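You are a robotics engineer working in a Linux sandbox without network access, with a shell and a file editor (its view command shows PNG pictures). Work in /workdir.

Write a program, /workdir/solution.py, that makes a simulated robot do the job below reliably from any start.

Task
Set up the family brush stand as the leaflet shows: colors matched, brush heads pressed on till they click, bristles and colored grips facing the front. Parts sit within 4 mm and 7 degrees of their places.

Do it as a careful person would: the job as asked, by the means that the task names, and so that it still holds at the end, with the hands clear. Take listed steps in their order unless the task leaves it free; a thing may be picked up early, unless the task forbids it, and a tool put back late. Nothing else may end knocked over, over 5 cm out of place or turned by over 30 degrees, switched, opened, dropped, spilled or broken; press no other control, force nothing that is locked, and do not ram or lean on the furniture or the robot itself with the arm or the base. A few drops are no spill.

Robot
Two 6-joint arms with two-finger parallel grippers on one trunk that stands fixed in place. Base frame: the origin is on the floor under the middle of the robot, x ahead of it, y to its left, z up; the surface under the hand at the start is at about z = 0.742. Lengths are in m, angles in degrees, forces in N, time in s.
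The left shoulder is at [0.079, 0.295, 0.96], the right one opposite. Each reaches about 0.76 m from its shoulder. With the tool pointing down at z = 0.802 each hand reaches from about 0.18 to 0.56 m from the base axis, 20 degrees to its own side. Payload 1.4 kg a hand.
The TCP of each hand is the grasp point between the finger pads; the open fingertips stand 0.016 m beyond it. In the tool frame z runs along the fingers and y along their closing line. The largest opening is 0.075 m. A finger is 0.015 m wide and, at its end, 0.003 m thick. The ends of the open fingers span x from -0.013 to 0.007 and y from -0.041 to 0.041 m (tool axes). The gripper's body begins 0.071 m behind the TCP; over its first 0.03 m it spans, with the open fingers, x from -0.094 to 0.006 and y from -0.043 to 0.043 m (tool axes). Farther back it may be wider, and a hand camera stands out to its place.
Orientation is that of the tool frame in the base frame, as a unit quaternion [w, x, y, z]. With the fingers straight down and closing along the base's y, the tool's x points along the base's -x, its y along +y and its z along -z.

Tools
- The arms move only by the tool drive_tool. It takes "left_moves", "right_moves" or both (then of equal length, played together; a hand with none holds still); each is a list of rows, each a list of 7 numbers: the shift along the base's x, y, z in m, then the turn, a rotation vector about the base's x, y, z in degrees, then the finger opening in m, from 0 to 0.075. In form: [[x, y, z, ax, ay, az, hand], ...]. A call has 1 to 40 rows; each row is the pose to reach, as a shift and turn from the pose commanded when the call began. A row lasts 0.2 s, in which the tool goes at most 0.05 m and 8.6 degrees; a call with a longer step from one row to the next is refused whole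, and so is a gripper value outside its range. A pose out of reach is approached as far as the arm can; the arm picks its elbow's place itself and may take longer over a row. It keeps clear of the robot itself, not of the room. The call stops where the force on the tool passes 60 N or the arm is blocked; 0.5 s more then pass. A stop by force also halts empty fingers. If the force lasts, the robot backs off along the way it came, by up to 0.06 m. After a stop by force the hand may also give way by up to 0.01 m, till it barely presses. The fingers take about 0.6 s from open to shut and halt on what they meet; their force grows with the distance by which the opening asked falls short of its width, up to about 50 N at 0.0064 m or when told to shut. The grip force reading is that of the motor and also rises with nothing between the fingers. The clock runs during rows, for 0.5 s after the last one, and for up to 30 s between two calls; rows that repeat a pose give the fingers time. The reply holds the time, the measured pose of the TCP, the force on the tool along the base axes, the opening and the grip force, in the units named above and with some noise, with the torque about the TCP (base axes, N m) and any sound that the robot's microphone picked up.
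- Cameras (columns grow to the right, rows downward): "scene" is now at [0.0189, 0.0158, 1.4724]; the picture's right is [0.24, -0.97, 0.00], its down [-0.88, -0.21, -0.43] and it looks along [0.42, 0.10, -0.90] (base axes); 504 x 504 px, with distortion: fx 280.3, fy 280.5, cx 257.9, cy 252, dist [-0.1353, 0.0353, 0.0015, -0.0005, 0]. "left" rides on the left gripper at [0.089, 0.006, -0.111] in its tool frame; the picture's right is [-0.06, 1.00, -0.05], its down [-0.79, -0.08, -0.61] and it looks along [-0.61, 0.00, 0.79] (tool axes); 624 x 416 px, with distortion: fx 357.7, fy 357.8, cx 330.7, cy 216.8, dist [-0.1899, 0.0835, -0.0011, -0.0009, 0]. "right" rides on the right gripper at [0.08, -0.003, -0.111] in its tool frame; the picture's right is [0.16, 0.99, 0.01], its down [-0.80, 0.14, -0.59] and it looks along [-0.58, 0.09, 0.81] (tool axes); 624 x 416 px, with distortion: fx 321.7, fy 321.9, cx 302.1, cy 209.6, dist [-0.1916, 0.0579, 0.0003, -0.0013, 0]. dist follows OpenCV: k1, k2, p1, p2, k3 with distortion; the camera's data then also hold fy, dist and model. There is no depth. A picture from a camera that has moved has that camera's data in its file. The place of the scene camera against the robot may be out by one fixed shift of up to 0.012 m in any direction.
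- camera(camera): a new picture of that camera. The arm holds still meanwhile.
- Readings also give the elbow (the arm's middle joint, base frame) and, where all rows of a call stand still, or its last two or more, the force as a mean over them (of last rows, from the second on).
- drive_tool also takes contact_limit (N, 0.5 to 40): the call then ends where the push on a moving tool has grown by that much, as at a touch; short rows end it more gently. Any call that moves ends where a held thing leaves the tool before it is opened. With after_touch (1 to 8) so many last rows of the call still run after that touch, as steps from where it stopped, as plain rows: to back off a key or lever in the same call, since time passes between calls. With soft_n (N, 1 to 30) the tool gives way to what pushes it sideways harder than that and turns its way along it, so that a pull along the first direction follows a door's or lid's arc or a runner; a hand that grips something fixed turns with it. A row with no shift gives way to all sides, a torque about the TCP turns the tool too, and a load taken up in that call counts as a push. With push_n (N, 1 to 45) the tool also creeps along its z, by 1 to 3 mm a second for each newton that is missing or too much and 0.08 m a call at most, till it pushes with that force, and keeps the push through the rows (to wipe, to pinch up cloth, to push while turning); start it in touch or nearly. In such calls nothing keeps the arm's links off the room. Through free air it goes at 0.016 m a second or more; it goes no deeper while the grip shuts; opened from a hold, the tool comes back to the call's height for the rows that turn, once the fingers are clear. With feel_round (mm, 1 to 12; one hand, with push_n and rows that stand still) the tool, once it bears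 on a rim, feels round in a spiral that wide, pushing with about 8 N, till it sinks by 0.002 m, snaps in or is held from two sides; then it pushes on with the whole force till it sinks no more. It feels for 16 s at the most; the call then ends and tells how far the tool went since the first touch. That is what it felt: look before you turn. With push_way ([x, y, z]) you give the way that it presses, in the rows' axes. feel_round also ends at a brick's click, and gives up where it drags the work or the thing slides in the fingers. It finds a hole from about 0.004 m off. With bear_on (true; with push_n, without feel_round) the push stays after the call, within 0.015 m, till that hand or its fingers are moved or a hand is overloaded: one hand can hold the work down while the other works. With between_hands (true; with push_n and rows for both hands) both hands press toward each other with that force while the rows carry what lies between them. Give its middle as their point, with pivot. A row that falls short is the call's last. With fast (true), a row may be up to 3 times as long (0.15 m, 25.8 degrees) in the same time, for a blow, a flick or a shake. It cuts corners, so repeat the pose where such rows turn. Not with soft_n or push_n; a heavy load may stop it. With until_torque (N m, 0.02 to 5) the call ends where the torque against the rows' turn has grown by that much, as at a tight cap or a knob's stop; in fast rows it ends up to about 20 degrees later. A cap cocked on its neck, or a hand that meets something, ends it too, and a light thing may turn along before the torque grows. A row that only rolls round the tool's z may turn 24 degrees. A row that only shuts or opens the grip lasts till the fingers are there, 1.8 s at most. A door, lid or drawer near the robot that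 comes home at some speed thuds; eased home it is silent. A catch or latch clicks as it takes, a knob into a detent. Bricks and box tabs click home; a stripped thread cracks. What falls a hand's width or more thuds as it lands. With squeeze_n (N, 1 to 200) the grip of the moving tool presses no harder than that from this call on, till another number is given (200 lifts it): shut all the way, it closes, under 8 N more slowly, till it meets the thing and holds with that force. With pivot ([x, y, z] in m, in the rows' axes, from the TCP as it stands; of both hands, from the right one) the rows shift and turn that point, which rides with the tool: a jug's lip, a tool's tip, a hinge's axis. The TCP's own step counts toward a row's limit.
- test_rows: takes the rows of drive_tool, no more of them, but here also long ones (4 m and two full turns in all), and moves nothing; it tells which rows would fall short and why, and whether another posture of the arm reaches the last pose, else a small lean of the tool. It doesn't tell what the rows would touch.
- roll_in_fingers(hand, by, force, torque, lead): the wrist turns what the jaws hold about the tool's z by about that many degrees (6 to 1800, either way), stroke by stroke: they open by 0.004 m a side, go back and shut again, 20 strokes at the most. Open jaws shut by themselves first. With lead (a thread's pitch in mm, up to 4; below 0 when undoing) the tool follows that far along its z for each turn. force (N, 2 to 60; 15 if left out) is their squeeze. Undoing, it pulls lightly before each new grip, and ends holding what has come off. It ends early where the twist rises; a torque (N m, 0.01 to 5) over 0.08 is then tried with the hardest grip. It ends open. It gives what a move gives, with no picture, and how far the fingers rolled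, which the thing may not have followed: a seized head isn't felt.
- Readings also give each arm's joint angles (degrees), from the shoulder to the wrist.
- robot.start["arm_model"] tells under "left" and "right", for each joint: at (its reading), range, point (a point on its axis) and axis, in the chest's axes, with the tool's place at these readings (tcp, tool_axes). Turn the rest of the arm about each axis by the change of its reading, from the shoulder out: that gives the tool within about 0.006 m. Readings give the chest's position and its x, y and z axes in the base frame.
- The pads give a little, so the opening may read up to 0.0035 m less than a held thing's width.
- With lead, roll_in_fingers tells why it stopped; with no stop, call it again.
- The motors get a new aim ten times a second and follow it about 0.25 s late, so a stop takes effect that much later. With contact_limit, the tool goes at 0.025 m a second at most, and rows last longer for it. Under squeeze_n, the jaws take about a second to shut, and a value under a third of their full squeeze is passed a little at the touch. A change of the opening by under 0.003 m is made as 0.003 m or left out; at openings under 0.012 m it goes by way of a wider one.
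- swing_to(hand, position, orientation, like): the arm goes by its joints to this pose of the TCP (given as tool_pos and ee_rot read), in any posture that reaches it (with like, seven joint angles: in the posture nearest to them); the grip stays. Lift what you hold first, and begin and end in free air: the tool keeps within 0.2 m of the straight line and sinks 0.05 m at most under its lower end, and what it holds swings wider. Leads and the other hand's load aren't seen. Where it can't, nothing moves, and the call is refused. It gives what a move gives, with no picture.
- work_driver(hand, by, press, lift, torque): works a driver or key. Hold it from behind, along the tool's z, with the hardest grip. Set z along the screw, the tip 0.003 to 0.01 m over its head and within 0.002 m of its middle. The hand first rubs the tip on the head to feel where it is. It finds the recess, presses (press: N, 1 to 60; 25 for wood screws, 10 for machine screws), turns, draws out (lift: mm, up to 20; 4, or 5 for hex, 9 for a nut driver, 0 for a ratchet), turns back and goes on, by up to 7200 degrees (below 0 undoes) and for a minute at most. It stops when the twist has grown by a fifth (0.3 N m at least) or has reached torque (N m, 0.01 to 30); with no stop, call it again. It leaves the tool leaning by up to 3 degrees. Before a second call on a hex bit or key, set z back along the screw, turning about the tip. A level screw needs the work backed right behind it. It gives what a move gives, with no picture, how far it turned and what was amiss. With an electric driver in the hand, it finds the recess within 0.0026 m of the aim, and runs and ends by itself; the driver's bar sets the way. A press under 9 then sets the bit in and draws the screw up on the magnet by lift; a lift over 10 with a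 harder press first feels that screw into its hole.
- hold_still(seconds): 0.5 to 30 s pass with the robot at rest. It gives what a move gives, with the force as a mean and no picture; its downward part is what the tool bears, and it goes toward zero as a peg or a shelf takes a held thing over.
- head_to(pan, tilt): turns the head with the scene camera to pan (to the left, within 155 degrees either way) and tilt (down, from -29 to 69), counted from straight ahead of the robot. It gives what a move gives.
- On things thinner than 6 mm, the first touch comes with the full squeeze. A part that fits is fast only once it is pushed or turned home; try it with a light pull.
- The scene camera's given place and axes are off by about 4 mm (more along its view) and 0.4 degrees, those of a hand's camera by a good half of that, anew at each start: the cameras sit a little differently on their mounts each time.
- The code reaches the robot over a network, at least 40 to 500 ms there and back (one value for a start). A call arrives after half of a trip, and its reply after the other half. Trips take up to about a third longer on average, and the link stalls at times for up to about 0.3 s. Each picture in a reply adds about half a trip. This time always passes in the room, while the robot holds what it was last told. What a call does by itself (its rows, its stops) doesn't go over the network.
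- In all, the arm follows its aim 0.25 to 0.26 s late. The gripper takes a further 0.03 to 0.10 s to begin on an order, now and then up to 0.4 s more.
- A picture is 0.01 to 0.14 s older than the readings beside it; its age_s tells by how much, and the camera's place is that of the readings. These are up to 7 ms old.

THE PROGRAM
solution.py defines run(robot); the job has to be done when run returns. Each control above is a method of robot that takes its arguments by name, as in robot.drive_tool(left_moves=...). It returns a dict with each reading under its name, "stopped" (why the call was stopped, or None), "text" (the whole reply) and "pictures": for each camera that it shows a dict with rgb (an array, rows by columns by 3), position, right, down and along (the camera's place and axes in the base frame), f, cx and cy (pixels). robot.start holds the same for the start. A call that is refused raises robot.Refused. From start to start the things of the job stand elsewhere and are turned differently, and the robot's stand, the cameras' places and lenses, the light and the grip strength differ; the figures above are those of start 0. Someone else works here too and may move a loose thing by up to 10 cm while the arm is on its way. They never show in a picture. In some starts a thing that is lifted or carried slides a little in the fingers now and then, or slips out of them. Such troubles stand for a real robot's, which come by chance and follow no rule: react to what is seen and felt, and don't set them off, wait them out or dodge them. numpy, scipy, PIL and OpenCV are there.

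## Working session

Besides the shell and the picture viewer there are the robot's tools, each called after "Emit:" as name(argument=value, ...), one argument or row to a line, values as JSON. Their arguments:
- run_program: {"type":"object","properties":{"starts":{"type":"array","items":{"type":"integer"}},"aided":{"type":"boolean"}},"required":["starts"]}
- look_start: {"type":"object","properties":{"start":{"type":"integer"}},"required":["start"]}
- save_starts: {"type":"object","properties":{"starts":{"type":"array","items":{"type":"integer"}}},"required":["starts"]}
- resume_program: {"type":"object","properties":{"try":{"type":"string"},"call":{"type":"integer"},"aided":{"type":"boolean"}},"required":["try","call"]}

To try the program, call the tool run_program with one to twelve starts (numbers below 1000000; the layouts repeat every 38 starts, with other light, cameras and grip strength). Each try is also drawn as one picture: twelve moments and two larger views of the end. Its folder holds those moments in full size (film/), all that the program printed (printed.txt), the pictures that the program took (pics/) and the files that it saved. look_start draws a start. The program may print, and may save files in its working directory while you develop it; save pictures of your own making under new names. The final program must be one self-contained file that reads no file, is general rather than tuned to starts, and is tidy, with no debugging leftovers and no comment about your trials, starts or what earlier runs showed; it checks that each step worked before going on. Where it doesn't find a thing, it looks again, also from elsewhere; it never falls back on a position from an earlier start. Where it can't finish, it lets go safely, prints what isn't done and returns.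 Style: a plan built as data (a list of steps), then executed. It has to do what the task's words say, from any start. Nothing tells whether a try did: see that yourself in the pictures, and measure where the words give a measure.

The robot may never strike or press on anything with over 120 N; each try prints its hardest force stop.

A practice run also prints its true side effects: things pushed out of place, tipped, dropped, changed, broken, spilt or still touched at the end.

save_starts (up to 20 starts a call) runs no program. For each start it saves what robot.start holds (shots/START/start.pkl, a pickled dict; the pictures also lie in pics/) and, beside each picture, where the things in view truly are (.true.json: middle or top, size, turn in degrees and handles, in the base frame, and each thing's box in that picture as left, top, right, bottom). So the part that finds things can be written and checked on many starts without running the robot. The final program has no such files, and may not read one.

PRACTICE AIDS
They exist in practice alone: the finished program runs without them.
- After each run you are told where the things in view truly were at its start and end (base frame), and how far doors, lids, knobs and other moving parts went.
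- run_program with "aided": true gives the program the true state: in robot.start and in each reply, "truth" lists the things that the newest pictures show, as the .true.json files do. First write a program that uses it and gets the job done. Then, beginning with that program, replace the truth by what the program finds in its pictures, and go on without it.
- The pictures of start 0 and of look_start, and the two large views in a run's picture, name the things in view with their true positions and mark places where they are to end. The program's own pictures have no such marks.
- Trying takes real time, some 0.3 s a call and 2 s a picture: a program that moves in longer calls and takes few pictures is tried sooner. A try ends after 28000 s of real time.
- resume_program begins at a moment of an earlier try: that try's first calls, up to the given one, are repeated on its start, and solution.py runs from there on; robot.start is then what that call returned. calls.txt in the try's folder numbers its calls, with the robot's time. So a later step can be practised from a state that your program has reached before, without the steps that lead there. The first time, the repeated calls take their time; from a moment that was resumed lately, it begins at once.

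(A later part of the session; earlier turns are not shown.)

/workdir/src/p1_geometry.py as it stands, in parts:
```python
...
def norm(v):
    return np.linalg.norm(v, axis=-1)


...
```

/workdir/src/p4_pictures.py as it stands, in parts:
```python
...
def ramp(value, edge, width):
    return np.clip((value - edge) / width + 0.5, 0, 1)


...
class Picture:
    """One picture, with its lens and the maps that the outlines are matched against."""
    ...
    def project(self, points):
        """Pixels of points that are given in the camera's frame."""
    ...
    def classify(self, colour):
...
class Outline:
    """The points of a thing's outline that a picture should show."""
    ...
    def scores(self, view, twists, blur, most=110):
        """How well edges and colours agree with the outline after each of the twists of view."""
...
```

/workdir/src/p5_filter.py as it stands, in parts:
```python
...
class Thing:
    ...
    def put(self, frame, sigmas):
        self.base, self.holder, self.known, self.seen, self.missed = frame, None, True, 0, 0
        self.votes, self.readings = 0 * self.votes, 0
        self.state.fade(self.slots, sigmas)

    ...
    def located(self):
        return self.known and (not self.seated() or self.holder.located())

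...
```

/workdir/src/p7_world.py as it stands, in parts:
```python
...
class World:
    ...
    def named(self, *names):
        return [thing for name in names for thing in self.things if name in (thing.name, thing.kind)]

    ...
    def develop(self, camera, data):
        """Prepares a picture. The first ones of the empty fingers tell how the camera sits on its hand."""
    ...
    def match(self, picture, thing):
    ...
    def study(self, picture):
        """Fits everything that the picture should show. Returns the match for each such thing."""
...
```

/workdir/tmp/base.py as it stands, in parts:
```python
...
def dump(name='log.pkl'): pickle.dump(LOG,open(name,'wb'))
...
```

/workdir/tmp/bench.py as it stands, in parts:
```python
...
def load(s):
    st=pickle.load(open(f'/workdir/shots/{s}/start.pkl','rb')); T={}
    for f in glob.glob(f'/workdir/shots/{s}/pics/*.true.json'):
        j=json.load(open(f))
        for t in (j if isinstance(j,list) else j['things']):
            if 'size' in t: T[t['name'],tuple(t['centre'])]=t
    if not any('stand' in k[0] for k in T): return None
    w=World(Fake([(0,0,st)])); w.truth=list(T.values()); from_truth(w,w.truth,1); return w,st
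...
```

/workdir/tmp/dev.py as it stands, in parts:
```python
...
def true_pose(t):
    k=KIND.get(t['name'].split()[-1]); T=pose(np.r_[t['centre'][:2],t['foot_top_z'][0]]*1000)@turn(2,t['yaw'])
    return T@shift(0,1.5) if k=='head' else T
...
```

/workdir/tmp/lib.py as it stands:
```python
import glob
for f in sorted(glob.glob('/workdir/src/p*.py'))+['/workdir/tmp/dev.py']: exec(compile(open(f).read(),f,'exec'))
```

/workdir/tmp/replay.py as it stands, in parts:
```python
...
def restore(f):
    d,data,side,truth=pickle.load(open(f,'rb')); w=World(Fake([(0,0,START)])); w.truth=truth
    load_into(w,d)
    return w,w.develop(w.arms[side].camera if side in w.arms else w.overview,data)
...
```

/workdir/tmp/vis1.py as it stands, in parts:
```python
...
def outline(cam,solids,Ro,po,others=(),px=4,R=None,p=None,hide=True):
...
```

```bash
cd /workdir; cat src/p9_skills.py
```

```text
# ---------------------------------------------------------------- looking

HEAD_VIEWS = [(3, 58), (20, 55), (-15, 55), (3, 45), (3, 68)]
# Distance, azimuth (against the line from the shoulder) and pitch of the views for a search.
SEARCH_VIEWS = [(370, 0, 10), (360, 35, 20), (360, -35, 20), (290, 15, 0), (290, -60, 20), (290, 60, 20)]


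class Scout:
    """Moves the hands about and finds things with the cameras."""

    def __init__(self, robot):
        self.robot, self.world = robot, World(robot)
        self.arms, self.picture = list(self.world.arms.values()), None
        self.parked = set()

    def look(self, arm):
        self.picture = self.world.shoot(arm.camera)
        return self.world.study(self.picture)

    def go(self, arm, tool, opening):
        """Takes a hand to a pose. Its fingers change their gap at the end of the way that has room for it."""
        goal, gaps = arm.trace([tool])[0], np.linspace(arm.gap, opening, 5)[:, None]
        room_here, room_there = clearance(self.world, np.array([arm.pose(), tool]), hand_balls(arm), gaps).min(0)
        if opening != arm.opening and room_here > min(room_there, 15):
            arm.grip(opening)
        arm.follow(route(self.world, arm, goal), 110 if arm.held else 170)
        if opening != arm.opening:
            arm.grip(opening)
        if arm.adrift:
            arm.resume()

    def park(self, arm):
        if arm not in self.parked:
            side = SIDES[arm.side]
            self.go(arm, shift(285, 440 * side, 1025) @ aim(28 * side, 25), arm.opening)
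            self.parked.add(arm)

    def clear_hands(self):
        for arm in self.arms:
            self.park(arm)

    def travel(self, arm, tool, opening=None):
        self.park(arm.other)
        self.parked.discard(arm)
        self.go(arm, tool, arm.opening if opening is None else opening)

    def view(self, arm, target, distance, swing, pitch):
        """Looks at a place with one hand's camera. Returns the matches, or None if there is no such view."""
        azimuth = heading(target - shoulder(arm.side)) + swing + RANDOM.uniform(-8, 8)
        tool = viewpoint(self.world, arm, target, distance, azimuth, pitch)[1]
        if tool is not None:
            with suppress(Trouble):
                self.travel(arm, tool, 75)
                return self.look(arm)
        return None

    def inspect(self, thing, azimuth=None, pitch=25, distance=190):
        """Looks at a thing from close by, with the hand that has the better view. Tells whether it is there."""
        target, options = thing.middle(), []
        for arm in self.arms:
            way = heading(target - shoulder(arm.side)) + RANDOM.uniform(-40, 40) if azimuth is None else azimuth
            shortfall, tool = viewpoint(self.world, arm, target, distance + thing.radius, way, pitch)
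            options.append((shortfall + (arm in self.parked), arm, tool))
        _, arm, tool = min(options, key=lambda option: option[0])
        if tool is None:
            raise Trouble(f'there is no view of the {thing.name}')
        self.travel(arm, tool, 75)
        match = self.look(arm).get(thing)
        return bool(match and match.good)

    def overlook(self, things):
        """Looks for large things with the scene camera."""
        self.clear_hands()
        for pan, dip in HEAD_VIEWS:
            self.robot.head_to(pan=pan, tilt=dip)
            picture = self.world.shoot(self.world.overview)
            self.world.study(picture)
            for thing in things:
                if not thing.known:
                    self.world.find(picture, thing, np.array([700 if thing.kind == 'leaflet' else 440, 70]),
                                    480 if thing.kind == 'tray' else 280)
            if all(thing.known for thing in things):
                return

    def spot(self, things, centre, radius):
        """Looks for the things in the last picture, and drops finds that it does not bear out."""
        for thing in things:
            if thing.known and not thing.holder and thing.missed >= np.clip(thing.seen, 1, 2):
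                thing.known = False
            if not thing.known:
                self.world.find(self.picture, thing, centre, radius)

    def search(self, things, centre, radius, views=SEARCH_VIEWS):
        """Looks at a place from several sides, till each of the missing things has been seen there a few times."""
        centre, missing = np.r_[centre[:2], self.world.table() + 10], [thing for thing in things if not thing.known]
        arm = min(self.arms, key=lambda arm: norm(centre - shoulder(arm.side)))
        for view in views:
            if all(thing.known and thing.seen > 2 for thing in missing):
                break
            if self.view(arm, centre, *view) is not None:
                self.spot(missing, centre, radius)
        for thing in missing:
            if thing.known and thing.seen < 2:
                thing.known = self.recognise(thing)

    def search_everywhere(self, things):
        for centre in zip(*grid([340, 530], [30, -200, 260, -420, 480])):
            self.search(things, np.array(centre), 200, SEARCH_VIEWS[1:4])
        for thing in things:
            if not thing.known:
                raise Trouble(f'the {thing.name} is nowhere to be seen')

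    def survey(self):
        """Finds all the things of the job."""
        world = self.world
        for kind in ('leaflet', 'stand', 'tray', 'tray', 'cup', 'floss', 'saucer', 'head', 'head', 'head'):
            world.add(kind)
        for colour in COLOURS:
            world.add('handle', colour)
            world.add('ring', colour)
        self.overlook(world.named('leaflet', 'stand', 'tray'))
        stand = world.named('stand')[0]
        for arm, kinds in zip(self.arms, (('cup', 'floss', 'handle'), ('saucer', 'ring', 'head'))):
            if stand.known:
                self.view(arm, stand.place(), 370, 20, 25)
            trays = [tray for tray in world.named('tray') if tray.known]
            for tray in sorted(trays, key=lambda tray: -SIDES[arm.side] * tray.place()[1]):
                self.search(world.named(*kinds), tray.place(), 220)
        self.search_everywhere([thing for thing in world.things if thing.kind not in SCENERY])
        for tray in trays:
            world.furnish(tray, min(world.named('handle', 'head'), key=lambda t: norm(t.place() - tray.place())).kind)

    def recognise(self, thing):
        """Tells whether the thing is at or near the place where it should be."""
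        for distance, leeway in ((190, 0), (240, 3), (170, 5)):
            thing.loosen([leeway] * 6 if thing.radius < 50 else [leeway, leeway, 0, 0, 0, leeway / 2])
            if self.inspect(thing, distance=distance):
                thing.missed = 0
                return True
        return False

    def verify(self, thing):
        """Looks whether a thing and what bears it are still there. What is not, counts as lost."""
        if thing.seated():
            self.verify(thing.holder)
        for tray in self.world.named('tray'):
            if tray.known and norm(tray.place() - thing.place()) < tray.radius + 20:
                tray.loosen([10, 10, 0, 0, 0, 3])
        if thing.located() and not self.recognise(thing):
            thing.pass_to(None)
            thing.known = False

    def relocate(self):
        """Finds the things again that are no longer where they were seen."""
        for thing in self.world.things:
            if thing.located() and thing.missed > 2 and thing.kind not in SCENERY:
                self.verify(thing)
        for thing in self.world.things:
            if not thing.known and thing.kind not in SCENERY:
                self.search([thing], thing.place(), MOVED_BY + thing.height)
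                if not thing.known and thing.kind == 'stand':
                    self.overlook([thing])
                self.search_everywhere([thing])

    def read_turn(self, thing):
        """Looks at a handle's grip or a head's bristles till it is clear which way they face."""
        raised = thing.place()[2] > self.world.table() + SHOULDER
        pitch, distance, wanted = (35, 180, 1) if thing.kind == 'handle' else (-20 if raised else 10, 150, 2)
        thing.readings = 0
        for count, swing in enumerate((25, -25, 60, -60, 0, 100, -100)):
            self.inspect(thing, yaw(thing.pose()) + 90 + swing, pitch, distance)
            if thing.kind == 'head' and not thing.seated() and not (count and thing.readings):
                self.world.read_bristles(self.picture, thing)
            if thing.missed > 1 and not thing.seated():
                thing.known = False
                raise Trouble(f'the {thing.name} is not where it was')
            if thing.readings >= wanted and thing.doubt() < 1.5:
                return


# ---------------------------------------------------------------- handling

FIT_LENGTH = 14         # a head has to be pressed over the last part of its way
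EDGE_TO_FLAT = 0.55     # and is at least this much wider across its edges than across its sides
PRESS_FORCES = (17, 24, 31, 38, 45, 52)
TURN_SLACK, TURN_LIMIT = 3.5, 7
# Where to try to put a thing in, along and across the line of sight.
TRIALS = [(0, 0), (0, 0), (2, 0), (-2, 0), (0, 2), (0, -2), (4, 0), (-4, 0)]


class Seat:
    """A place for a thing, given against the thing that bears it, or a spot to stand it on."""

    def __init__(self, bearer, offset):
        self.bearer, self.offset = bearer, offset

    def pose(self):
        if not self.bearer:
            return self.offset
        to_front = turn(2, -yaw(self.bearer.local()) if self.bearer.seated() else 0)
        return self.bearer.pose() @ to_front @ self.offset

    def height(self, thing):
        return thing.place()[2] - self.pose()[2, 3]

    def holds(self, thing):
        off = inverse(self.pose()) @ thing.pose()
        return norm(off[:2, 3]) < 3 and abs(off[2, 3]) < 2.6 and tilt(off) < 4

    def guides(self, thing):
        off = inverse(self.pose()) @ thing.pose()
        return norm(off[:2, 3]) < 6 and -10 < off[2, 3] < 0.75 * HOLDS[thing.kind].depth and tilt(off) < 15

    def keeps(self, thing):
        """Whether the thing is far enough in to stay there if it is let go."""
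        return self.guides(thing) and (thing.kind != 'head' or self.height(thing) < FIT_LENGTH - 3)

    def turn_left(self, thing):
        """The turn that would make the thing face the front."""
        return wrap(yaw(self.pose()) - yaw(thing.pose()), SYMMETRY[thing.kind]) if thing.kind in SYMMETRY else 0


class Worker(Scout):
    """Picks things up and puts them in their places."""

    def __init__(self, robot):
        super().__init__(robot)
        self.seats, self.turns_left = {}, {}
        self.goal, self.last_grasp, self.taken_from = None, None, None

    def confirm(self, arm, thing, frame):
        """Checks that the thing is still at the pose that the grasp was planned for."""
        doubt = thing.doubt()
        match = self.look(arm).get(thing)
        change = difference(thing.pose(), frame)
        if match and match.share > 0.3 and not match.good and match.quality < 0.6 or norm(change[:3]) > 12:
            thing.missed += 3
            raise Trouble(f'the {thing.name} is not where it was')
        if norm(change[3:]) > 15 or thing.doubt() > doubt + 5:
            raise Trouble(f'the {thing.name} may have turned')

    def reach(self, thing, grasp):
        """Brings the fingers to the thing, going by the pictures."""
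        arm, frame = grasp.arm, thing.pose()
        self.travel(arm, frame @ grasp.tool @ shift(z=-grasp.back), grasp.opening)
        for back in (0.4 * grasp.back, 2):
            self.confirm(arm, thing, frame)
            self.last_grasp, self.taken_from = grasp, thing.pose()
            arm.glide(thing.pose() @ grasp.tool @ shift(z=-back), 30)
        self.look(arm)
        arm.settle(thing.pose() @ grasp.tool, [1.3, 1.3, 1.2, 3, 3, 4], tries=6)
        if norm(difference(thing.pose() @ grasp.tool, arm.pose()) / [5, 5, 4.5, 10, 10, 15]) > 1:
            raise Trouble(f'the fingers do not get to the {thing.name}')

    def grasp(self, thing, grasp):
        arm = grasp.arm
        self.reach(thing, grasp)
        arm.grip(0, HOLDS[thing.kind].squeeze)
        if abs(arm.gap - grasp.width) > 4.5:
            thing.missed += 3
            raise Trouble(f'the fingers missed the {thing.name}')
        spin = 2.5 if thing.kind == 'handle' else 1
        thing.loosen([0.8, 0.8, 0.4, 1.2, 1.2, spin] if upright(thing.pose()) else [2, 2, 1, 3, 3, 3])
        self.taken_from = thing.pose()
        thing.pass_to(arm)
        self.centre_in_fingers(thing)
        self.look(arm)

    def centre_in_fingers(self, thing):
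        """Tells the filter that the thing's axis lies midway between the pads. Bristles push a head's top aside."""
        state, local = self.world.state, thing.local()
        state.loosen(thing.slots, [0, 2, 0, 0, 0, 0])
        level = (PADS - local[:3, 3]) @ local[:3, 2]
        arms = np.outer([level - 15, level + 15], local[:3, 2])
        rows = state.pick(thing.slots, np.array([lever(arm)[1] for arm in arms]))
        lean = np.clip(1.5 * local[1, 1], -1, 1) * (thing.kind == 'head' and local[2, 2] < 0)
        state.tell(rows, np.array([-0.8, 0.8]) * lean - local[1, 3] - arms[:, 1], [0.3, 0.3])

    def still_held(self):
        return self.last_grasp.arm.gap > 0.6 * self.last_grasp.width

    def watch(self, thing):
        """Checks that the thing is still in the fingers and looks how it sits there."""
        if not self.still_held():
            raise Trouble(f'the {thing.name} has slipped out of the fingers')
        self.look(thing.holder)

    def release(self):
        grasp, self.last_grasp = self.last_grasp, None
        arm, thing = grasp.arm, grasp.arm.held
        arm.relax()
        if thing:
            thing.pass_to(None)
            thing.loosen([1, 1, 1.5, 1.5, 1.5, 3])
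        arm.grip(grasp.opening)
        arm.back_off(grasp.back)
        match = self.look(arm).get(thing)
        if thing and not (match and match.good):
            thing.missed += 3

    def bring(self, thing, frame, speed=30, force=0.0):
        if norm(difference(frame, thing.pose())[3:]) > 30:
            raise Trouble(f'the {thing.name} has swung in the fingers')
        thing.holder.glide(frame @ inverse(thing.local()), speed, force)

    def line_up(self, thing, seat, offset, tolerance):
        """Holds the thing at an offset from its seat, going by the pictures."""
        limits = [tolerance, tolerance, 1.6, 2.5, 2.5, 1.6 if thing.kind in SYMMETRY else 6]
        for _ in range(3):
            self.watch(thing)
            goal = pose(offset) @ seat.pose()
            if norm(difference(goal, thing.pose()) / limits) < 1.2:
                break
            thing.holder.settle(goal, limits, thing.local(), 8)

    def sink(self, thing, seat, height, leeway, forces):
        """Lowers the thing straight down to a height over its seat, and tells whether it got there."""
        for force in forces:
            self.bring(thing, shift(z=height - seat.height(thing)) @ thing.pose() if height else seat.pose(), 12, force)
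            if seat.height(thing) < height + leeway + 1:
                self.watch(thing)
            if seat.height(thing) < height + leeway:
                return True
        return False

    def hover(self, thing, lowest):
        """Carries the held thing to that pose, or higher if the arm gets there."""
        arm, tools = thing.holder, shift(z=np.array([18, 9, 0])) @ lowest @ inverse(thing.local())
        self.travel(arm, tools[np.minimum(joint_margin(arm.solve(tools)), 3).argmax()])
        self.watch(thing)

    def insert(self, thing, seat):
        """Brings the held thing into its seat; a head only as far as it goes without pressing."""
        arm, depth = thing.holder, HOLDS[thing.kind].depth
        place = seat.bearer.place()
        self.hover(thing, shift(z=depth + HOVER) @ seat.pose())
        along, start = unit((thing.place() - arm.camera.pose()[:3, 3]) * [1, 1, 0]), depth
        for count, (ahead, aside) in enumerate(TRIALS):
            offset = ahead * along + aside * np.cross(UP, along) + (start + 3) * UP
            self.bring(thing, pose(offset) @ seat.pose())
            self.line_up(thing, seat, offset, 0.6)
            if seat.bearer.missed > 1 or norm(seat.bearer.place() - place) > 15:
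                seat.bearer.missed += 3
                raise Trouble(f'the {seat.bearer.name} is not where it was')
            entered = depth < 8 or start < depth - 8 or self.sink(thing, seat, depth - 8, 4, (0.3, 3))
            if entered and HOLDS[thing.kind].play > 1:
                self.line_up(thing, seat, 1.5 * UP, 0.7)
            if entered and (thing.kind == 'head' or self.sink(thing, seat, 0, 2.8, (2, 5)) or count > 1):
                return
            start = seat.height(thing) if entered else depth
        raise Trouble(f'the {thing.name} does not go in')

    def press(self, head, seat):
        """Presses a head onto its shaft, harder each time, till it clicks."""
        arm, clicks = head.holder, head.holder.clicks
        arm.grip(0, 200)
        for peak in PRESS_FORCES:
            forces = np.r_[np.arange(3, peak, 3), peak, peak, np.arange(peak - 5, 1, -5), 1, 0, 0]
            heights = np.interp(np.maximum.accumulate(forces), [3, 14], [FIT_LENGTH - 2, 1.5])
            heights = np.minimum(heights, max(seat.height(head), 0))
            with suppress(Trouble):     # the arm stalls when the head is home
                arm.bear(shift(z=heights) @ seat.pose() @ inverse(head.local()), forces)
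            self.watch(head)
            if arm.clicks > clicks:
                return
            if not seat.guides(head):
                break
        if abs(seat.height(head)) > 1:
            raise Trouble('the head does not click')

    def stand_on(self, thing, spot):
        """Stands the held thing on a free spot."""
        seat = Seat(None, spot)
        self.travel(thing.holder, shift(z=LIFT) @ spot @ inverse(thing.local()))
        self.watch(thing)
        self.bring(thing, shift(z=5) @ spot)
        self.touch_down(thing, seat)

    def touch_down(self, thing, seat):
        self.line_up(thing, seat, 2.5 * UP, 1.2)
        self.sink(thing, seat, -0.5, 2.5, (0.7, 2))
        self.release()
        self.world.rest(thing)

    def twist(self, thing, angle):
        """Turns a thing where it stands, as far toward angle as one grasp allows."""
        grasp, amount = plan_stroke(self.world, thing, angle)
        bearer, start = thing.holder, pose(thing.local()[:3, 3]) @ turn(2, yaw(thing.local()))
        self.grasp(thing, grasp)
        angles = np.linspace(0, amount, int(abs(amount) / 4) + 2)
        for part in np.array_split(angles, int(abs(amount) / 45) + 1):
            tools = shift(z=2.5) @ Seat(bearer, start).pose() @ turn(2, part) @ inverse(thing.local())
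            grasp.arm.follow(grasp.arm.line(tools[0]) + grasp.arm.trace(tools[1:]), 60)
            if part[-1] != amount:
                self.watch(thing)
        self.touch_down(thing, Seat(bearer, start @ turn(2, amount)))

    def draw_out(self, ring):
        """Hooks a ring that lies in a tight place with the shut fingertips, and draws it into the open."""
        hook, way = plan_draw(self.world, ring)
        if hook:
            self.reach(ring, hook)
            ring.base = pose(way) @ ring.base
            hook.arm.glide(ring.pose() @ hook.tool, 15, 0.5)
            ring.loosen([5, 5, 0.5, 1, 1, 0])
            self.release()
            if not self.inspect(ring):
                ring.missed += 3
                raise Trouble(f'the {ring.name} has not followed the fingers')

    def advance(self, thing, seat):
        """Does one thing that brings a part nearer to sitting in its seat."""
        self.world.rest(thing)
        if not upright(thing.pose()):
            if self.inspect(thing) and thing.kind == 'head':
                self.world.read_bristles(self.picture, thing)
        elif thing.kind == 'head':
            self.read_turn(thing)
        elif thing.kind == 'ring' and not seat.guides(thing):
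            self.draw_out(thing)
        grasp, ending, spot = plan_carry(self.world, thing, seat.pose())
        on_shaft = thing.kind == 'head' and seat.guides(thing)
        if on_shaft and abs(seat.turn_left(thing)) > 10:
            return self.twist(thing, seat.turn_left(thing))
        if on_shaft:
            grasp = plan_stroke(self.world, thing, 1)[0]
        elif thing.kind == 'head' and spot is None and abs(yaw(ending)) > 1:
            return self.twist(thing, -yaw(ending))
        self.grasp(thing, grasp)
        gap = grasp.arm.gap
        if not on_shaft:
            self.bring(thing, shift(z=LIFT) @ thing.pose())
            self.watch(thing)
            if spot is not None:
                return self.stand_on(thing, spot @ ending)
            self.insert(thing, Seat(seat.bearer, seat.offset @ ending))
        if thing.kind == 'head':
            if gap - grasp.arm.gap > EDGE_TO_FLAT:
                raise Trouble('the head has rolled in the fingers')
            self.press(thing, seat)
        seat.bearer.loosen([0.4, 0.4, 0, 0, 0, 1 if seat.bearer.seated() else 0.1])
        self.release()
        if thing.kind == 'head':
            self.fasten(thing, seat)

    def fasten(self, thing, seat):
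        """Tells the filter that the thing stands upright in its seat and moves with what bears it."""
        state, play = self.world.state, HOLDS[thing.kind].play
        thing.pass_to(seat.bearer)
        thing.loosen([0.3, 0.3, 0.7, 0.5, 0.5, 0])
        errors = difference(seat.offset @ turn(2, yaw(thing.local())), thing.local())
        state.tell(state.pick(thing.slots[:5]), errors[:5], [play, play, 0.2, 0.12, 0.12])
        self.seats[thing] = seat

    def work_on(self, thing, seat):
        """Does what the part needs next, and tells whether it is finished."""
        if not thing.seated():
            if not seat.holds(thing) and norm(thing.place() - seat.pose()[:3, 3]) < 15:
                self.inspect(thing)
            if not seat.holds(thing) or thing.kind == 'head' and thing not in self.seats:
                self.advance(thing, seat)
                return False
            self.fasten(thing, seat)
        return thing.kind != 'handle' or self.turn_to_front(thing)

    def turn_to_front(self, handle):
        """Tells whether a handle, and its head if it has one, face the front. If not, it turns them."""
        parts = [handle] + [head for head in self.world.named('head') if head.holder is handle]
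        if abs(self.seats[handle].turn_left(handle)) < 20 + 2 * handle.doubt():
            for part in parts:
                self.read_turn(part)
        turns = [self.seats[part].turn_left(part) for part in parts]
        if abs(np.mean(turns)) < max(TURN_SLACK - np.ptp(turns) / 4, 0.6):
            self.turns_left[handle] = np.abs(turns).max()
            return True
        self.twist(handle, np.mean(turns))
        return False

    def unseat_shifted(self):
        """Takes the parts that are seen to lean or to have left their seats off the list of fitted ones."""
        for thing, seat in self.seats.items():
            if thing.seated() and thing.kind != 'head' and not seat.holds(thing):
                thing.pass_to(None)
                thing.loosen([1, 1, 1, 2, 2, 2])

    def fit(self, thing, seat):
        """Gets one part into its seat, facing the front. Parts that have left their seats are put back first."""
        part, mishaps = thing, 0
        for _ in range(30):
            try:
                self.recover()
                self.relocate()
                self.unseat_shifted()
                part, self.goal = next((job for job in self.seats.items() if not job[0].seated()), (thing, seat))
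                if self.work_on(part, self.goal) and part is thing:
                    return
            except Trouble:
                mishaps += 1
                if self.last_grasp:
                    part.failures.append(self.taken_from @ self.last_grasp.tool)
                if mishaps > 8:
                    raise
        raise Trouble(f'the {part.name} does not sit right')

    def assemble(self, *parts):
        """Fits parts that are given as (name, name of the bearer, place on the bearer); the farthest comes first."""
        jobs = [(name, Seat(self.world.named(bearer)[0], shift(*place))) for name, bearer, place in parts]
        for name, seat in sorted(jobs, key=lambda job: -job[1].pose()[0, 3]):
            spare = [thing for thing in self.world.named(name) if thing not in self.seats]
            self.fit(min(spare, key=lambda thing: norm(thing.place() - seat.pose()[:3, 3])), seat)

    def check(self, *kinds):
        """Looks at the fitted parts of those kinds once more, and puts right what has shifted."""
        for thing in self.world.named(*kinds):
            if not self.recognise(thing):
                thing.missed += 3
            self.fit(thing, self.seats[thing])

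    def judge_heads(self):
        for handle, angle in self.turns_left.items():
            if angle > TURN_LIMIT:
                raise Trouble(f'the bristles on the {handle.name} are out of line with its grip')
        if sum(arm.clicks for arm in self.arms) < len(self.world.named('head')):
            raise Trouble('a head has gone down without a click')

    def put_aside(self, thing):
        """Stands the held thing on the nearest free spot that its hand can reach, or puts it back."""
        arm, world, grasp = thing.holder, self.world, self.last_grasp
        for place in sorted(free_spots(world, thing), key=lambda place: norm(place - thing.place())):
            spots = pose(place) @ turn(2, np.arange(0, 360, 10))
            tools = spots @ inverse(thing.local())
            margin = np.min([joint_margin(arm.solve(shift(z=up) @ tools)) for up in (0, LIFT)], 0)
            merit = np.minimum(margin, clearance(world, shift(z=8) @ tools, hand_balls(arm), grasp.opening))
            if merit.max() > 3:
                self.stand_on(thing, spots[(merit + 0.01 * margin).argmax()])
                return
        self.stand_on(thing, self.taken_from)

    def recover(self):
        """Gets the hand empty and free after something has gone wrong."""
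        if not self.last_grasp:
            return
        thing, seat, lost = self.last_grasp.arm.held, self.goal, not self.still_held()
        if thing and not lost and not seat.keeps(thing) and norm(thing.place() - self.taken_from[:3, 3]) > 6:
            thing.holder.rise(LIFT)
            return self.put_aside(thing)
        self.release()
        if thing and lost and norm(thing.place()[:2] - seat.pose()[:2, 3]) < 12:
            height, lean = (FIT_LENGTH, 16) if thing.kind == 'head' else (0, 2)
            thing.put(pose(seat.pose()[:3, 3] + height * UP) @ turn(2, yaw(thing.pose())), [3, 3, 5, lean, lean, 10])
            thing.missed = 3
        elif thing and lost:
            thing.known = False

    def give_up(self):
        """Lets go safely and takes the hands away."""
        for action in (self.recover, self.clear_hands):
            try:
                action()
            except (Trouble, self.robot.Refused) as trouble:
                print(f'The hands may not be clear, because {trouble}.')
```

```bash
cd /workdir; cat src/pa_plan.py; cat tmp/bench.py; grep -n "def block_fingers" -A22 src/p5_filter.py; cat tmp/replay.py
```

```text
# ---------------------------------------------------------------- the job

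PLAN = [
    ('find the stand and the parts', 'survey', []),
    ('floss into its slot', 'assemble', [('floss', 'stand', (SLOT, 0, DECK))]),
    ('saucer into its circle', 'assemble', [('saucer', 'stand', (CIRCLE, 0, DECK))]),
    ('cup onto the saucer', 'assemble', [('cup', 'saucer', (0, 0, SAUCER_FLOOR))]),
    ('handles into their sockets, grips to the front', 'assemble',
     [(f'{colour} handle', 'stand', (SOCKETS[colour], 0, DECK)) for colour in COLOURS]),
    ('rings onto their handles', 'assemble',
     [(f'{colour} ring', f'{colour} handle', (0, 0, SHOULDER)) for colour in COLOURS]),
    ('grips still to the front', 'check', ['handle']),
    ('heads pressed on, bristles to the front', 'assemble',
     [('head', f'{colour} handle', (0, 0, COLLAR)) for colour in COLOURS]),
    ('everything still in place', 'check', ['handle', 'head', 'ring', 'floss', 'saucer', 'cup']),
    ('each head has clicked, in line with its grip', 'judge_heads', []),
    ('hands clear', 'clear_hands', []),
]


def run(robot):
    worker = Worker(robot)
    for number, (_, action, arguments) in enumerate(PLAN):
        try:
            getattr(worker, action)(*arguments)
        except (Trouble, robot.Refused) as trouble:
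            print(f'Stopped because {trouble}. Not done:', '; '.join(step[0] for step in PLAN[number:]))
            worker.give_up()
            return
from replay import *
import json,os
from multiprocessing import Pool
cv2.setNumThreads(1)
def load(s):
    st=pickle.load(open(f'/workdir/shots/{s}/start.pkl','rb')); T={}
    for f in glob.glob(f'/workdir/shots/{s}/pics/*.true.json'):
        j=json.load(open(f))
        for t in (j if isinstance(j,list) else j['things']):
            if 'size' in t: T[t['name'],tuple(t['centre'])]=t
    if not any('stand' in k[0] for k in T): return None
    w=World(Fake([(0,0,st)])); w.truth=list(T.values()); from_truth(w,w.truth,1); return w,st
def one(s):
    r=load(s); out=[]
    if not r: return out
    w,st=r
    for side in SIDES:
        p=w.develop(w.arms[side].camera,st['pictures'][side]); ms=w.study(p); ms=w.study(p)
        for t,m in ms.items():
            if m.share>0.85 and m.quality>.4: out.append((t.kind,s,side[0],m.merit,m.quality,t.name,norm(m.view[:3,3])))
    return out
if __name__=='__main__':
    S=[d for d in os.listdir('/workdir/shots') if glob.glob(f'/workdir/shots/{d}/pics/*.true.json') and os.path.exists(f'/workdir/shots/{d}/start.pkl')]
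    R=sum(Pool(2).map(one,S),[]); print(len(S)); pickle.dump(R,open('bench.pkl','wb'))
    for k in RANKS:
        r=sorted([x for x in R if x[0]==k],key=lambda x:x[3])
        if r: print(k,len(r),'need',FIND_MERIT[k],'pct',np.percentile([x[3] for x in r],[10,50]).round(2),*[f'{x[1]}{x[2]}{x[5][0]}:{x[3]:.2f}/{x[4]:.2f}' for x in r[:7]])
164:    def block_fingers(self, picture):
165-        for corners in self.finger_pieces():
166-            pixels = picture.project(carry(inverse(self.local()), corners))
167-            cv2.fillConvexPoly(picture.blocked, cv2.convexHull(np.round(pixels).astype(np.int32)), 1)
168-        picture.blocked, picture.maps = cv2.dilate(picture.blocked, np.ones((5, 5))), {}
169-
170-    def finger_pieces(self):
171-        half = self.arm.gap / 2
172-        for side in (1, -1):
173-            for piece in zip(FINGER, FINGER[1:]):
174-                yield np.array([(x, side * (half + y), z) for z, back, thick in piece
175-                                for x in (FINGER_FRONT, back) for y in (0, thick)])
176-        yield np.array([(x, y, z) for x in (8, -90) for y in (-half - 24, half + 24, 42, -42) for z in (-69, -95)])
177-
178-    def local(self):
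179-        return nudge(self.mount, self.state.x[self.slots])
180-
181-    def pose(self):
182-        frame = self.arm.pose() @ self.local() if self.arm else self.local()
183-        return frame @ nudge(np.eye(4), self.state.x[self.jitter])
184-
185-    def rows(self):
186-        shaken = self.state.pick(self.jitter, both(self.pose()))
exec(open('/workdir/tmp/lib.py').read())
class Fake:
    def __init__(s,L): s.start=L[0][2]
def replay(f,init=True):
    L=pickle.load(open(f,'rb')); w=World(Fake(L)); T={}
    for _,_,o in L:
        for t in o.get('truth',[]):
            if 'size' in t: T.setdefault((t['name'],)+(tuple(np.round(np.array(t['centre'][:2])*100)) if t['name']=='brush head' else ()),t)
    w.truth=list(T.values())
    if init: from_truth(w,w.truth)
    for n,(name,kw,o) in enumerate(L):
        if name=='drive_tool':
            a=w.arms['left' if 'left_moves' in kw else 'right']; q=a.q; a.listen(o)
            if norm(a.q-q)>2: a.command=a.q+DRAG*np.sign(a.q-q)
        if name=='camera':
            c=kw['camera']; cam=w.overview if c=='scene' else w.arms[c].camera
            yield n,w,w.develop(cam,o['pictures'][c])
START=pickle.load(open('/workdir/shots/0/start.pkl','rb'))
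def restore(f):
    d,data,side,truth=pickle.load(open(f,'rb')); w=World(Fake([(0,0,START)])); w.truth=truth
    load_into(w,d)
    return w,w.develop(w.arms[side].camera if side in w.arms else w.overview,data)
if __name__=='__main__':
    for f in sys.argv[1:]:
        for n,w,p in replay(f'/workdir/runs/{f}/calls.pkl'):
            ms=w.study(p); overlay(w,p,ms,f'/workdir/runs/{f}/r{n:03d}')
            if len(sys.argv)==2: print(n,p.camera.name,f'F{p.fm.quality:.2f},{p.fm.surprise:.0f}' if hasattr(p,'fm') else '',brief(ms))
        for t in w.things: print(t.name,difference(t.pose(),true_pose(t.true)),end='; ')
        print([w.state.x[a.camera.slots] for a in w.arms.values()])
```

```bash
cd /workdir; ls runs; ls runs/043_start70 | head -50; cat src/p3_parts.py; sed -n 186,241p src/p5_filter.py
```

```text
002_start1
004_start0
005_start0
006_start0
006_start11
006_start5
006_start9
007_start0
008_start0
008_start5
009_start0
010_start0
011_start5
012_start1
013_start2
013_start3
013_start4
013_start7
014_start7
015_start7
015_start9
016_start9
017_start9
018_start9
019_start9
020_start9
021_start11
021_start20
022_start0
022_start9
023_start0
023_start9
024_start0
024_start13
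024_start2
024_start26
024_start3
024_start9
025_start0
025_start1
025_start13
025_start2
025_start26
025_start4
025_start5
025_start6
026_start0
026_start1
026_start13
026_start2
026_start26
026_start37
026_start4
026_start6
027_start4
028_start4
029_start4
031_start1
031_start13
031_start26
031_start37
031_start4
031_start6
032_start0
033_start12
033_start14
033_start26
033_start31
033_start32
033_start37
034_start37
035_start37
036_start0
036_start10
036_start2
036_start3
036_start5
036_start7
036_start8
036_start9
037_start31
038_start11
038_start15
038_start16
038_start17
038_start18
038_start19
038_start20
038_start21
038_start22
038_start23
039_start24
039_start25
039_start27
039_start28
039_start29
039_start30
039_start33
039_start34
039_start35
039_start36
040_start11
040_start21
040_start25
040_start28
040_start30
040_start33
040_start35
040_start37
041_start21
041_start30
041_start33
042_start30
043_start31
043_start39
043_start42
043_start44
043_start50
043_start51
043_start52
043_start68
043_start70
043_start71
calls.pkl
calls.txt
film
film.png
out.txt
pics
printed.txt
s004.pkl
s006.pkl
s008.pkl
s010.pkl
s012.pkl
s014.pkl
s016.pkl
s019.pkl
s021.pkl
s023.pkl
s025.pkl
s027.pkl
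s029.pkl
s031.pkl
s034.pkl
s036.pkl
s038.pkl
s040.pkl
s042.pkl
s044.pkl
s046.pkl
s048.pkl
s050.pkl
s053.pkl
s055.pkl
s057.pkl
s060.pkl
s062.pkl
s064.pkl
s067.pkl
s069.pkl
s071.pkl
s074.pkl
s076.pkl
s078.pkl
s080.pkl
s082.pkl
s084.pkl
s087.pkl
s089.pkl
s091.pkl
s094.pkl
s096.pkl

# ---------------------------------------------------------------- the parts

COLOURS = ('pink', 'blue', 'green')
DECK = 24
SOCKETS = dict(zip(COLOURS, (-112, -60, -8)))
SLOT, CIRCLE = 40, 104
TRAY_FLOOR, TRAY_RIM = 4, 3.5
HANDLE_SIDE = [(14.1, 0), (14.1, 103), (13.3, 120), (12.6, 128), (9.5, 138)]
SHOULDER, COLLAR, SHAFT_TIP = 138, 146, 168
GRIP_ANGLE, GRIP_HEIGHTS, BAND = 62.3, [38, 48, 58, 68, 78, 88, 112], 22.5
ROUND = np.arange(0, 360, 4)
SYMMETRY = {'stand': 360, 'leaflet': 360, 'tray': 180, 'floss': 180, 'head': 360, 'handle': 360}
SAUCER_FLOOR = 3.7
HOLDER = Solid([(13, -2), (17.6, -2), (17.6, 13), (13, 13)])
BRUSH = shift(z=67) @ turn(0, 90)


def shape(kind, colour):
    """The solids of a thing. Its origin is the middle of its foot, and its front faces -y."""
    if kind == 'stand':
        return [Solid([(14.7, 0), (18.3, 0), (18.3, 18), (16.7, 18), (14.7, 15)], c, at=shift(x, 0, DECK),
                      creases=(0, 1), hidden=(3, 4)) for c, x in SOCKETS.items()] + [
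            rod((0.2, 0), (0.2, 11.8), colour='grey', core=(12.3, 25.3), at=shift(SLOT, 0, DECK)),
            Solid([(28.6, 0), (32.1, 0), (32.1, 4.7), (30, 4.7), (28.6, 3.2)], at=shift(CIRCLE, 0, DECK)),
            rod((0.1, 0), (4.6, 1.9), (6.5, 6.4), (6.5, 19), (5, 22.5), (1.5, DECK), colour='white',
                core=(138.5, 38.5))]
    if kind == 'tray':
        return [Solid([(0, 0), (8.3, 0), (11, 8.8), (10, 10), (8.3, 10), (6, TRAY_FLOOR), (0, TRAY_FLOOR)], 'teal',
                      core=(89, 99))]
    if kind == 'leaflet':
        return [rod((0.5, -3), (0.5, 0), colour='white', core=(209.5, 148), at=turn(0, 63) @ shift(y=148.5))]
    if kind == 'handle':
        arc, button = np.linspace(-GRIP_ANGLE, GRIP_ANGLE, 15), carry(turn(0, 90), on_round(ROUND, 1, 0))
        return [rod(*HANDLE_SIDE, colour='white+' + colour, creases=(5,)),
                rod((4.4, SHOULDER), (4.4, COLLAR), hidden=(1,)),
                rod((1.8, COLLAR), (1.8, 165.5), (0.75, SHAFT_TIP), hidden=(1,)),
                Border(4.9 * button + [0, -14.1, 97.5], -button, colour, (0, -0.2, 0)),
                Border(on_round(arc, 13, 123.9), UP, colour, on_round(arc, 1, 0)),
                Border(on_round(arc, 14.1, 29.7), -UP, colour, on_round(arc, 1, 0)),
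                Border(on_round(ROUND, 14.1, BAND + 2.5), UP, colour, on_round(ROUND, 1, 0)),
                Border(on_round(ROUND, 14.1, BAND - 2.8), -UP, colour, on_round(ROUND, 1, 0))] + [
            Border(on_round(side * GRIP_ANGLE, [14.1, 14.1, 13.2], [32, 103, 122]),
                   on_round(side * (GRIP_ANGLE + 90), 1, 0), colour, on_round(side * GRIP_ANGLE, 1, 0))
            for side in (-1, 1)]
    if kind == 'head':
        return [rod((7, 0), (7, 24), (3.65, 36), (3, 67), colour='white'),
                rod((5, -2.7), (6.5, -0.7), (6.5, 3.2), colour='white', at=BRUSH),
                rod((6, 3.2), (6, 10), at=BRUSH, hidden=(1,))]
    if kind == 'ring':
        return [Solid([(4.9, 0), (9.2, 0), (9.2, 8.2), (5.7, 8.2)], colour, creases=(2, 3), hidden=(0,))]
    if kind == 'saucer':
        return [Solid([(0, 0), (27.7, 0), (27.9, 14), (26.35, 14), (24, 3), (0, 3)], 'grey', creases=(2, 3))]
    if kind == 'cup':
        return [Solid([(0, 0), (22.05, 0), (27.3, 79.6), (25.1, 79.6), (20, 3), (0, 3)], 'yellow')]
    return [rod((0.3, 0), (2.7, 2.4), (2.7, 43.6), (0.3, 46), colour='orange', core=(6.3, 19.3))]


def lying(thing):
    """The pose of a part that has fallen over, against the point under its middle."""
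    height, lean = {'floss': (9, 90), 'cup': (25, 86), 'head': (7, 90)}.get(thing.kind, (thing.radius, 90))
    return shift(z=height) @ turn(1, lean) @ shift(z=-thing.height / 2)


def fittings(kind):
    """The collars or pegs on the tray that brings the handles or heads."""
    places = [shift(x, 65, TRAY_FLOOR) for x in (-60, 0, 60)]
    if kind == 'handle':
        return [Solid([(14.8, 0), (17.6, 0), (17.6, 12), (14.8, 12)], at=at) for at in places]
    return [rod(*side, at=at) for at in places for side in (((6, 0), (6, 4)), ((1.8, 4), (1.8, 20)))]


# One finger in the tool frame, for a shut gripper: rows of z, back x and thickness. Its front is flat.
FINGER = np.array([(15, -4.2, 2.8), (-11.6, -28.3, 7.6), (-49, -62, 22), (-69, -70, 23)])
FINGER_FRONT, PADS = 6.9, 8 * UP


def finger_edges(gap):
    """The edges of both fingers that the hand's camera sees against the background."""
    outer = [(FINGER_FRONT, 2.83, 15), (FINGER_FRONT, 7.62, -11.6), (7.6, 17.4, -37.6)]
    inner = [(-4.2, -0.3, 15), (-28.3, 0.6, -11.6)]
    tip = [(FINGER_FRONT, 0.5, 15), (FINGER_FRONT, 2.2, 15)]
    return [Border((np.array(points) + [0, gap / 2, 0]) * [1, side, 1], np.multiply(outward, [1, side, 1]), 'dark')
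            for points, outward in ((outer, (0, 1, 0)), (inner, (0, -1, 0)), (tip, UP)) for side in (1, -1)]
        shaken = self.state.pick(self.jitter, both(self.pose()))
        if not self.arm:
            return shaken + self.state.pick(self.slots)
        tool = self.arm.pose()
        return (shaken + self.state.pick(self.slots, both(tool))
                + lever(tool[:3, :3] @ self.local()[:3, 3]) @ self.arm.rows())

    def view(self, thing):
        """The thing's pose in this camera's frame, and how it changes with the filter's state."""
        eye, frame = self.pose(), thing.pose()
        return inverse(eye) @ frame, both(eye).T @ (thing.rows() - lever(frame[:3, 3] - eye[:3, 3]) @ self.rows())


class Match:
    """The fit of a thing's outline to a picture, starting from a view with a covariance.

    least is the merit that a good fit needs, or a pair of them: after a narrow and after a wide search.
    """

    def __init__(self, picture, solids, view, covariance, screens, least, vagueness=1):
        self.start, self.view, self.good = view, view, False
        self.quality = self.surprise = self.score = self.share = self.merit = 0.0
        outline = Outline(picture, solids, view, screens)
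        self.count = len(outline)
        if self.count < 14:
            return
        distance = norm(view[:3, 3])
        floor = picture.camera.floor * np.r_[[distance] * 3, 1, 1, 1] * vagueness
        swell = np.hypot(0.2, 0.06 * picture.focal[0] / distance)
        twist = outline.search(view, covariance + np.diag(floor ** 2))
        least = np.interp(outline.spread, [1.5, 5], np.broadcast_to(least, 2))
        for reach in (3, 2, 1.5):
            if reach > 1.5:
                outline = Outline(picture, solids, nudge(view, twist), screens)
            if len(outline) < 14:
                return
            pixels, normals, slopes = outline.lay(nudge(view, twist))
            offsets, found = picture.edges(pixels, normals, reach)
            wanted = offsets + slopes @ twist
            for _ in range(4):
                errors = wanted - slopes @ twist
                weights = found / (1 + (errors / (0.3 * reach)) ** 2) ** 1.5 / (0.1 + 0.002 * len(outline))
                # All edges of one outline may lie a little too far out or in together.
                common = slopes.T @ weights / (weights.sum() + 1 / swell ** 2)
                information = slopes.T @ (weights[:, None] * (slopes - common))
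                softening = np.linalg.inv(np.eye(6) + information * floor ** 2)
                self.information = softening @ information
                self.pull = softening @ (slopes - common).T @ (weights * wanted)
                scaled = np.linalg.solve(np.eye(6) + self.information @ covariance, self.pull)
                twist = covariance @ scaled + floor ** 2 * scaled
        self.view, self.surprise, self.count = nudge(view, twist), twist @ scaled, len(outline)
        self.quality = np.mean(found & (np.abs(wanted - slopes @ twist) < 0.7))
        self.score = outline.scores(self.view, np.zeros((1, 6)), 0)[0]
        self.outline, self.share, self.merit = outline, len(outline) / outline.whole, self.score + self.quality
        self.good = bool(self.quality > 0.42 and self.merit > least and self.surprise < 30)
```

```bash
cd /workdir/tmp; cat > g1.py <<'E'
from bench import *
def cases():
    out=[]
    S=sorted(d for d in os.listdir('/workdir/shots') if glob.glob(f'/workdir/shots/{d}/pics/*.true.json') and os.path.exists(f'/workdir/shots/{d}/start.pkl'))
    return S
def prep(s):
    if s.endswith('.pkl'):
        w,p=restore(s); t=w.named('saucer')[0]
        tr=[x for x in w.truth if 'saucer' in x['name'] and 'size' in x]
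        if not tr: return None
        w.study(p)
        if not t.known: t.put(true_pose(tr[0]),[8,8,2,1,1,1])
    else:
        r=load(s)
        if not r: return None
        w,st=r
        if not w.named('saucer'): return None
        p=w.develop(w.arms['right'].camera,st['pictures']['right']); w.study(p); t=w.named('saucer')[0]
    if not t.located(): return None
    m=w.match(p,t)
    if m.share<0.85 or m.quality<0.4: return None
    return s,p.rgb.astype(np.uint8),p.blocked>0,p.focal,p.centre,p.distortion,m.view,m.outline.rows,m.outline.colours,m.quality,m.merit
if __name__=='__main__':
    S=cases()+[f for d in sorted(glob.glob('/workdir/runs/04[013]_*')) for f in sorted(glob.glob(d+'/s0[12]*.pkl'))]
    R=[r for r in Pool(2).map(prep,S) if r]; print(len(S),len(R)); pickle.dump(R,open('g1.pkl','wb'))
E
time OMP_NUM_THREADS=1 python3 g1.py
```

```text
214 82
real	0m43.807s
user	1m23.584s
sys	0m1.470s
```

```bash
cd /workdir/tmp; cat > g2.py <<'E'
from replay import *
R=pickle.load(open('g1.pkl','rb'))
def mk(r):
    s,rgb,bl,f,c,d,view,rows,cols,q,mer=r
    p=Picture(dict(rgb=rgb,f=f[0],fy=f[1],cx=c[0],cy=c[1],dist=d,right=[1,0,0],down=[0,1,0],along=[0,0,1],position=[0,0,0]),None)
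    p.blocked=bl.astype(np.float32)
    o=Outline.__new__(Outline); o.picture=p; o.rows=rows; o.colours=cols
    return p,o,view,q
def chroma(p):
    L=np.log(cv2.GaussianBlur(p.rgb,(0,0),0.8)+2); c=L[...,[0,2]]-L[...,[1]]
    m=cv2.erode(p.blocked,np.ones((9,9)))>0
    return c-np.median(c[m],0)
def v0(p): return p.classify('grey')
def v1(p):
    c=chroma(p); return ramp(c[...,0],-0.205,0.08)*ramp(c[...,1],0.0,0.08)*ramp(-p.hsv[2],-0.85,0.2)
def v2(p):
    c=chroma(p); return ramp(c[...,0],-0.205,0.08)*ramp(c[...,1]-c[...,0],0.11,0.1)
def v3(p):
    c=chroma(p); return ramp(c[...,0]+.5*c[...,1],-0.145,0.06)*ramp(c[...,1]-c[...,0],0.11,0.1)
def v4(p):
    c=chroma(p); return ramp(c[...,0]+.5*c[...,1],-0.145,0.06)*ramp(c[...,1]-c[...,0],0.05,0.1)*ramp(-p.hsv[2],-0.85,0.2)
V=[v0,v1,v2,v3,v4]
if __name__=='__main__':
    T=[];tiles=[]
    for r in R:
        p,o,view,q=mk(r); row=[]; ims=[]
        px=p.project(view[:3,3]+7*view[:3,2]); sz=int(55*p.focal[0]/norm(view[:3,3]))
        cr=lambda im: cv2.resize(cv2.getRectSubPix(im.astype(np.float32),(2*sz,2*sz),tuple(px)),(150,150),interpolation=cv2.INTER_CUBIC)
        ims.append(cr(p.rgb))
        for v in V:
            p.maps={}; g=(v(p)*(1-p.blocked)).astype(np.float32); p.maps['grey',0]=g
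            row.append(q+o.scores(view,np.zeros((1,6)),0)[0]); ims.append(cr(np.dstack([g*255]*3)))
        T.append(row); tiles.append(np.hstack(ims))
    T=np.array(T); print(np.percentile(T,[0,5,10,25,50],axis=0).round(2))
    o=np.argsort(T[:,0]); pick=list(o[:12:2])+[o[30],o[60]]
    print([R[i][0][-24:] for i in pick]); print(T[pick].round(2))
    cv2.imwrite('a.png',np.clip(np.vstack([tiles[i] for i in pick]),0,255)[...,::-1].astype(np.uint8))
E
python3 g2.py
```

```text
[[1.18 1.53 1.52 1.52 1.57]
 [1.28 1.6  1.6  1.59 1.6 ]
 [1.39 1.65 1.63 1.61 1.67]
 [1.63 1.72 1.72 1.72 1.73]
 [1.82 1.9  1.88 1.88 1.87]]
['10', '17', '209', '215', 'uns/043_start31/s027.pkl', 'uns/041_start33/s025.pkl', 'uns/043_start51/s027.pkl', '211']
[[1.18 1.54 1.54 1.61 1.61]
 [1.24 1.84 1.85 1.87 1.86]
 [1.28 1.82 1.79 1.8  1.84]
 [1.32 1.73 1.74 1.74 1.73]
 [1.38 1.72 1.72 1.7  1.7 ]
 [1.47 1.6  1.6  1.6  1.6 ]
 [1.71 1.53 1.71 1.71 1.7 ]
 [1.98 2.03 2.02 2.02 2.02]]
```

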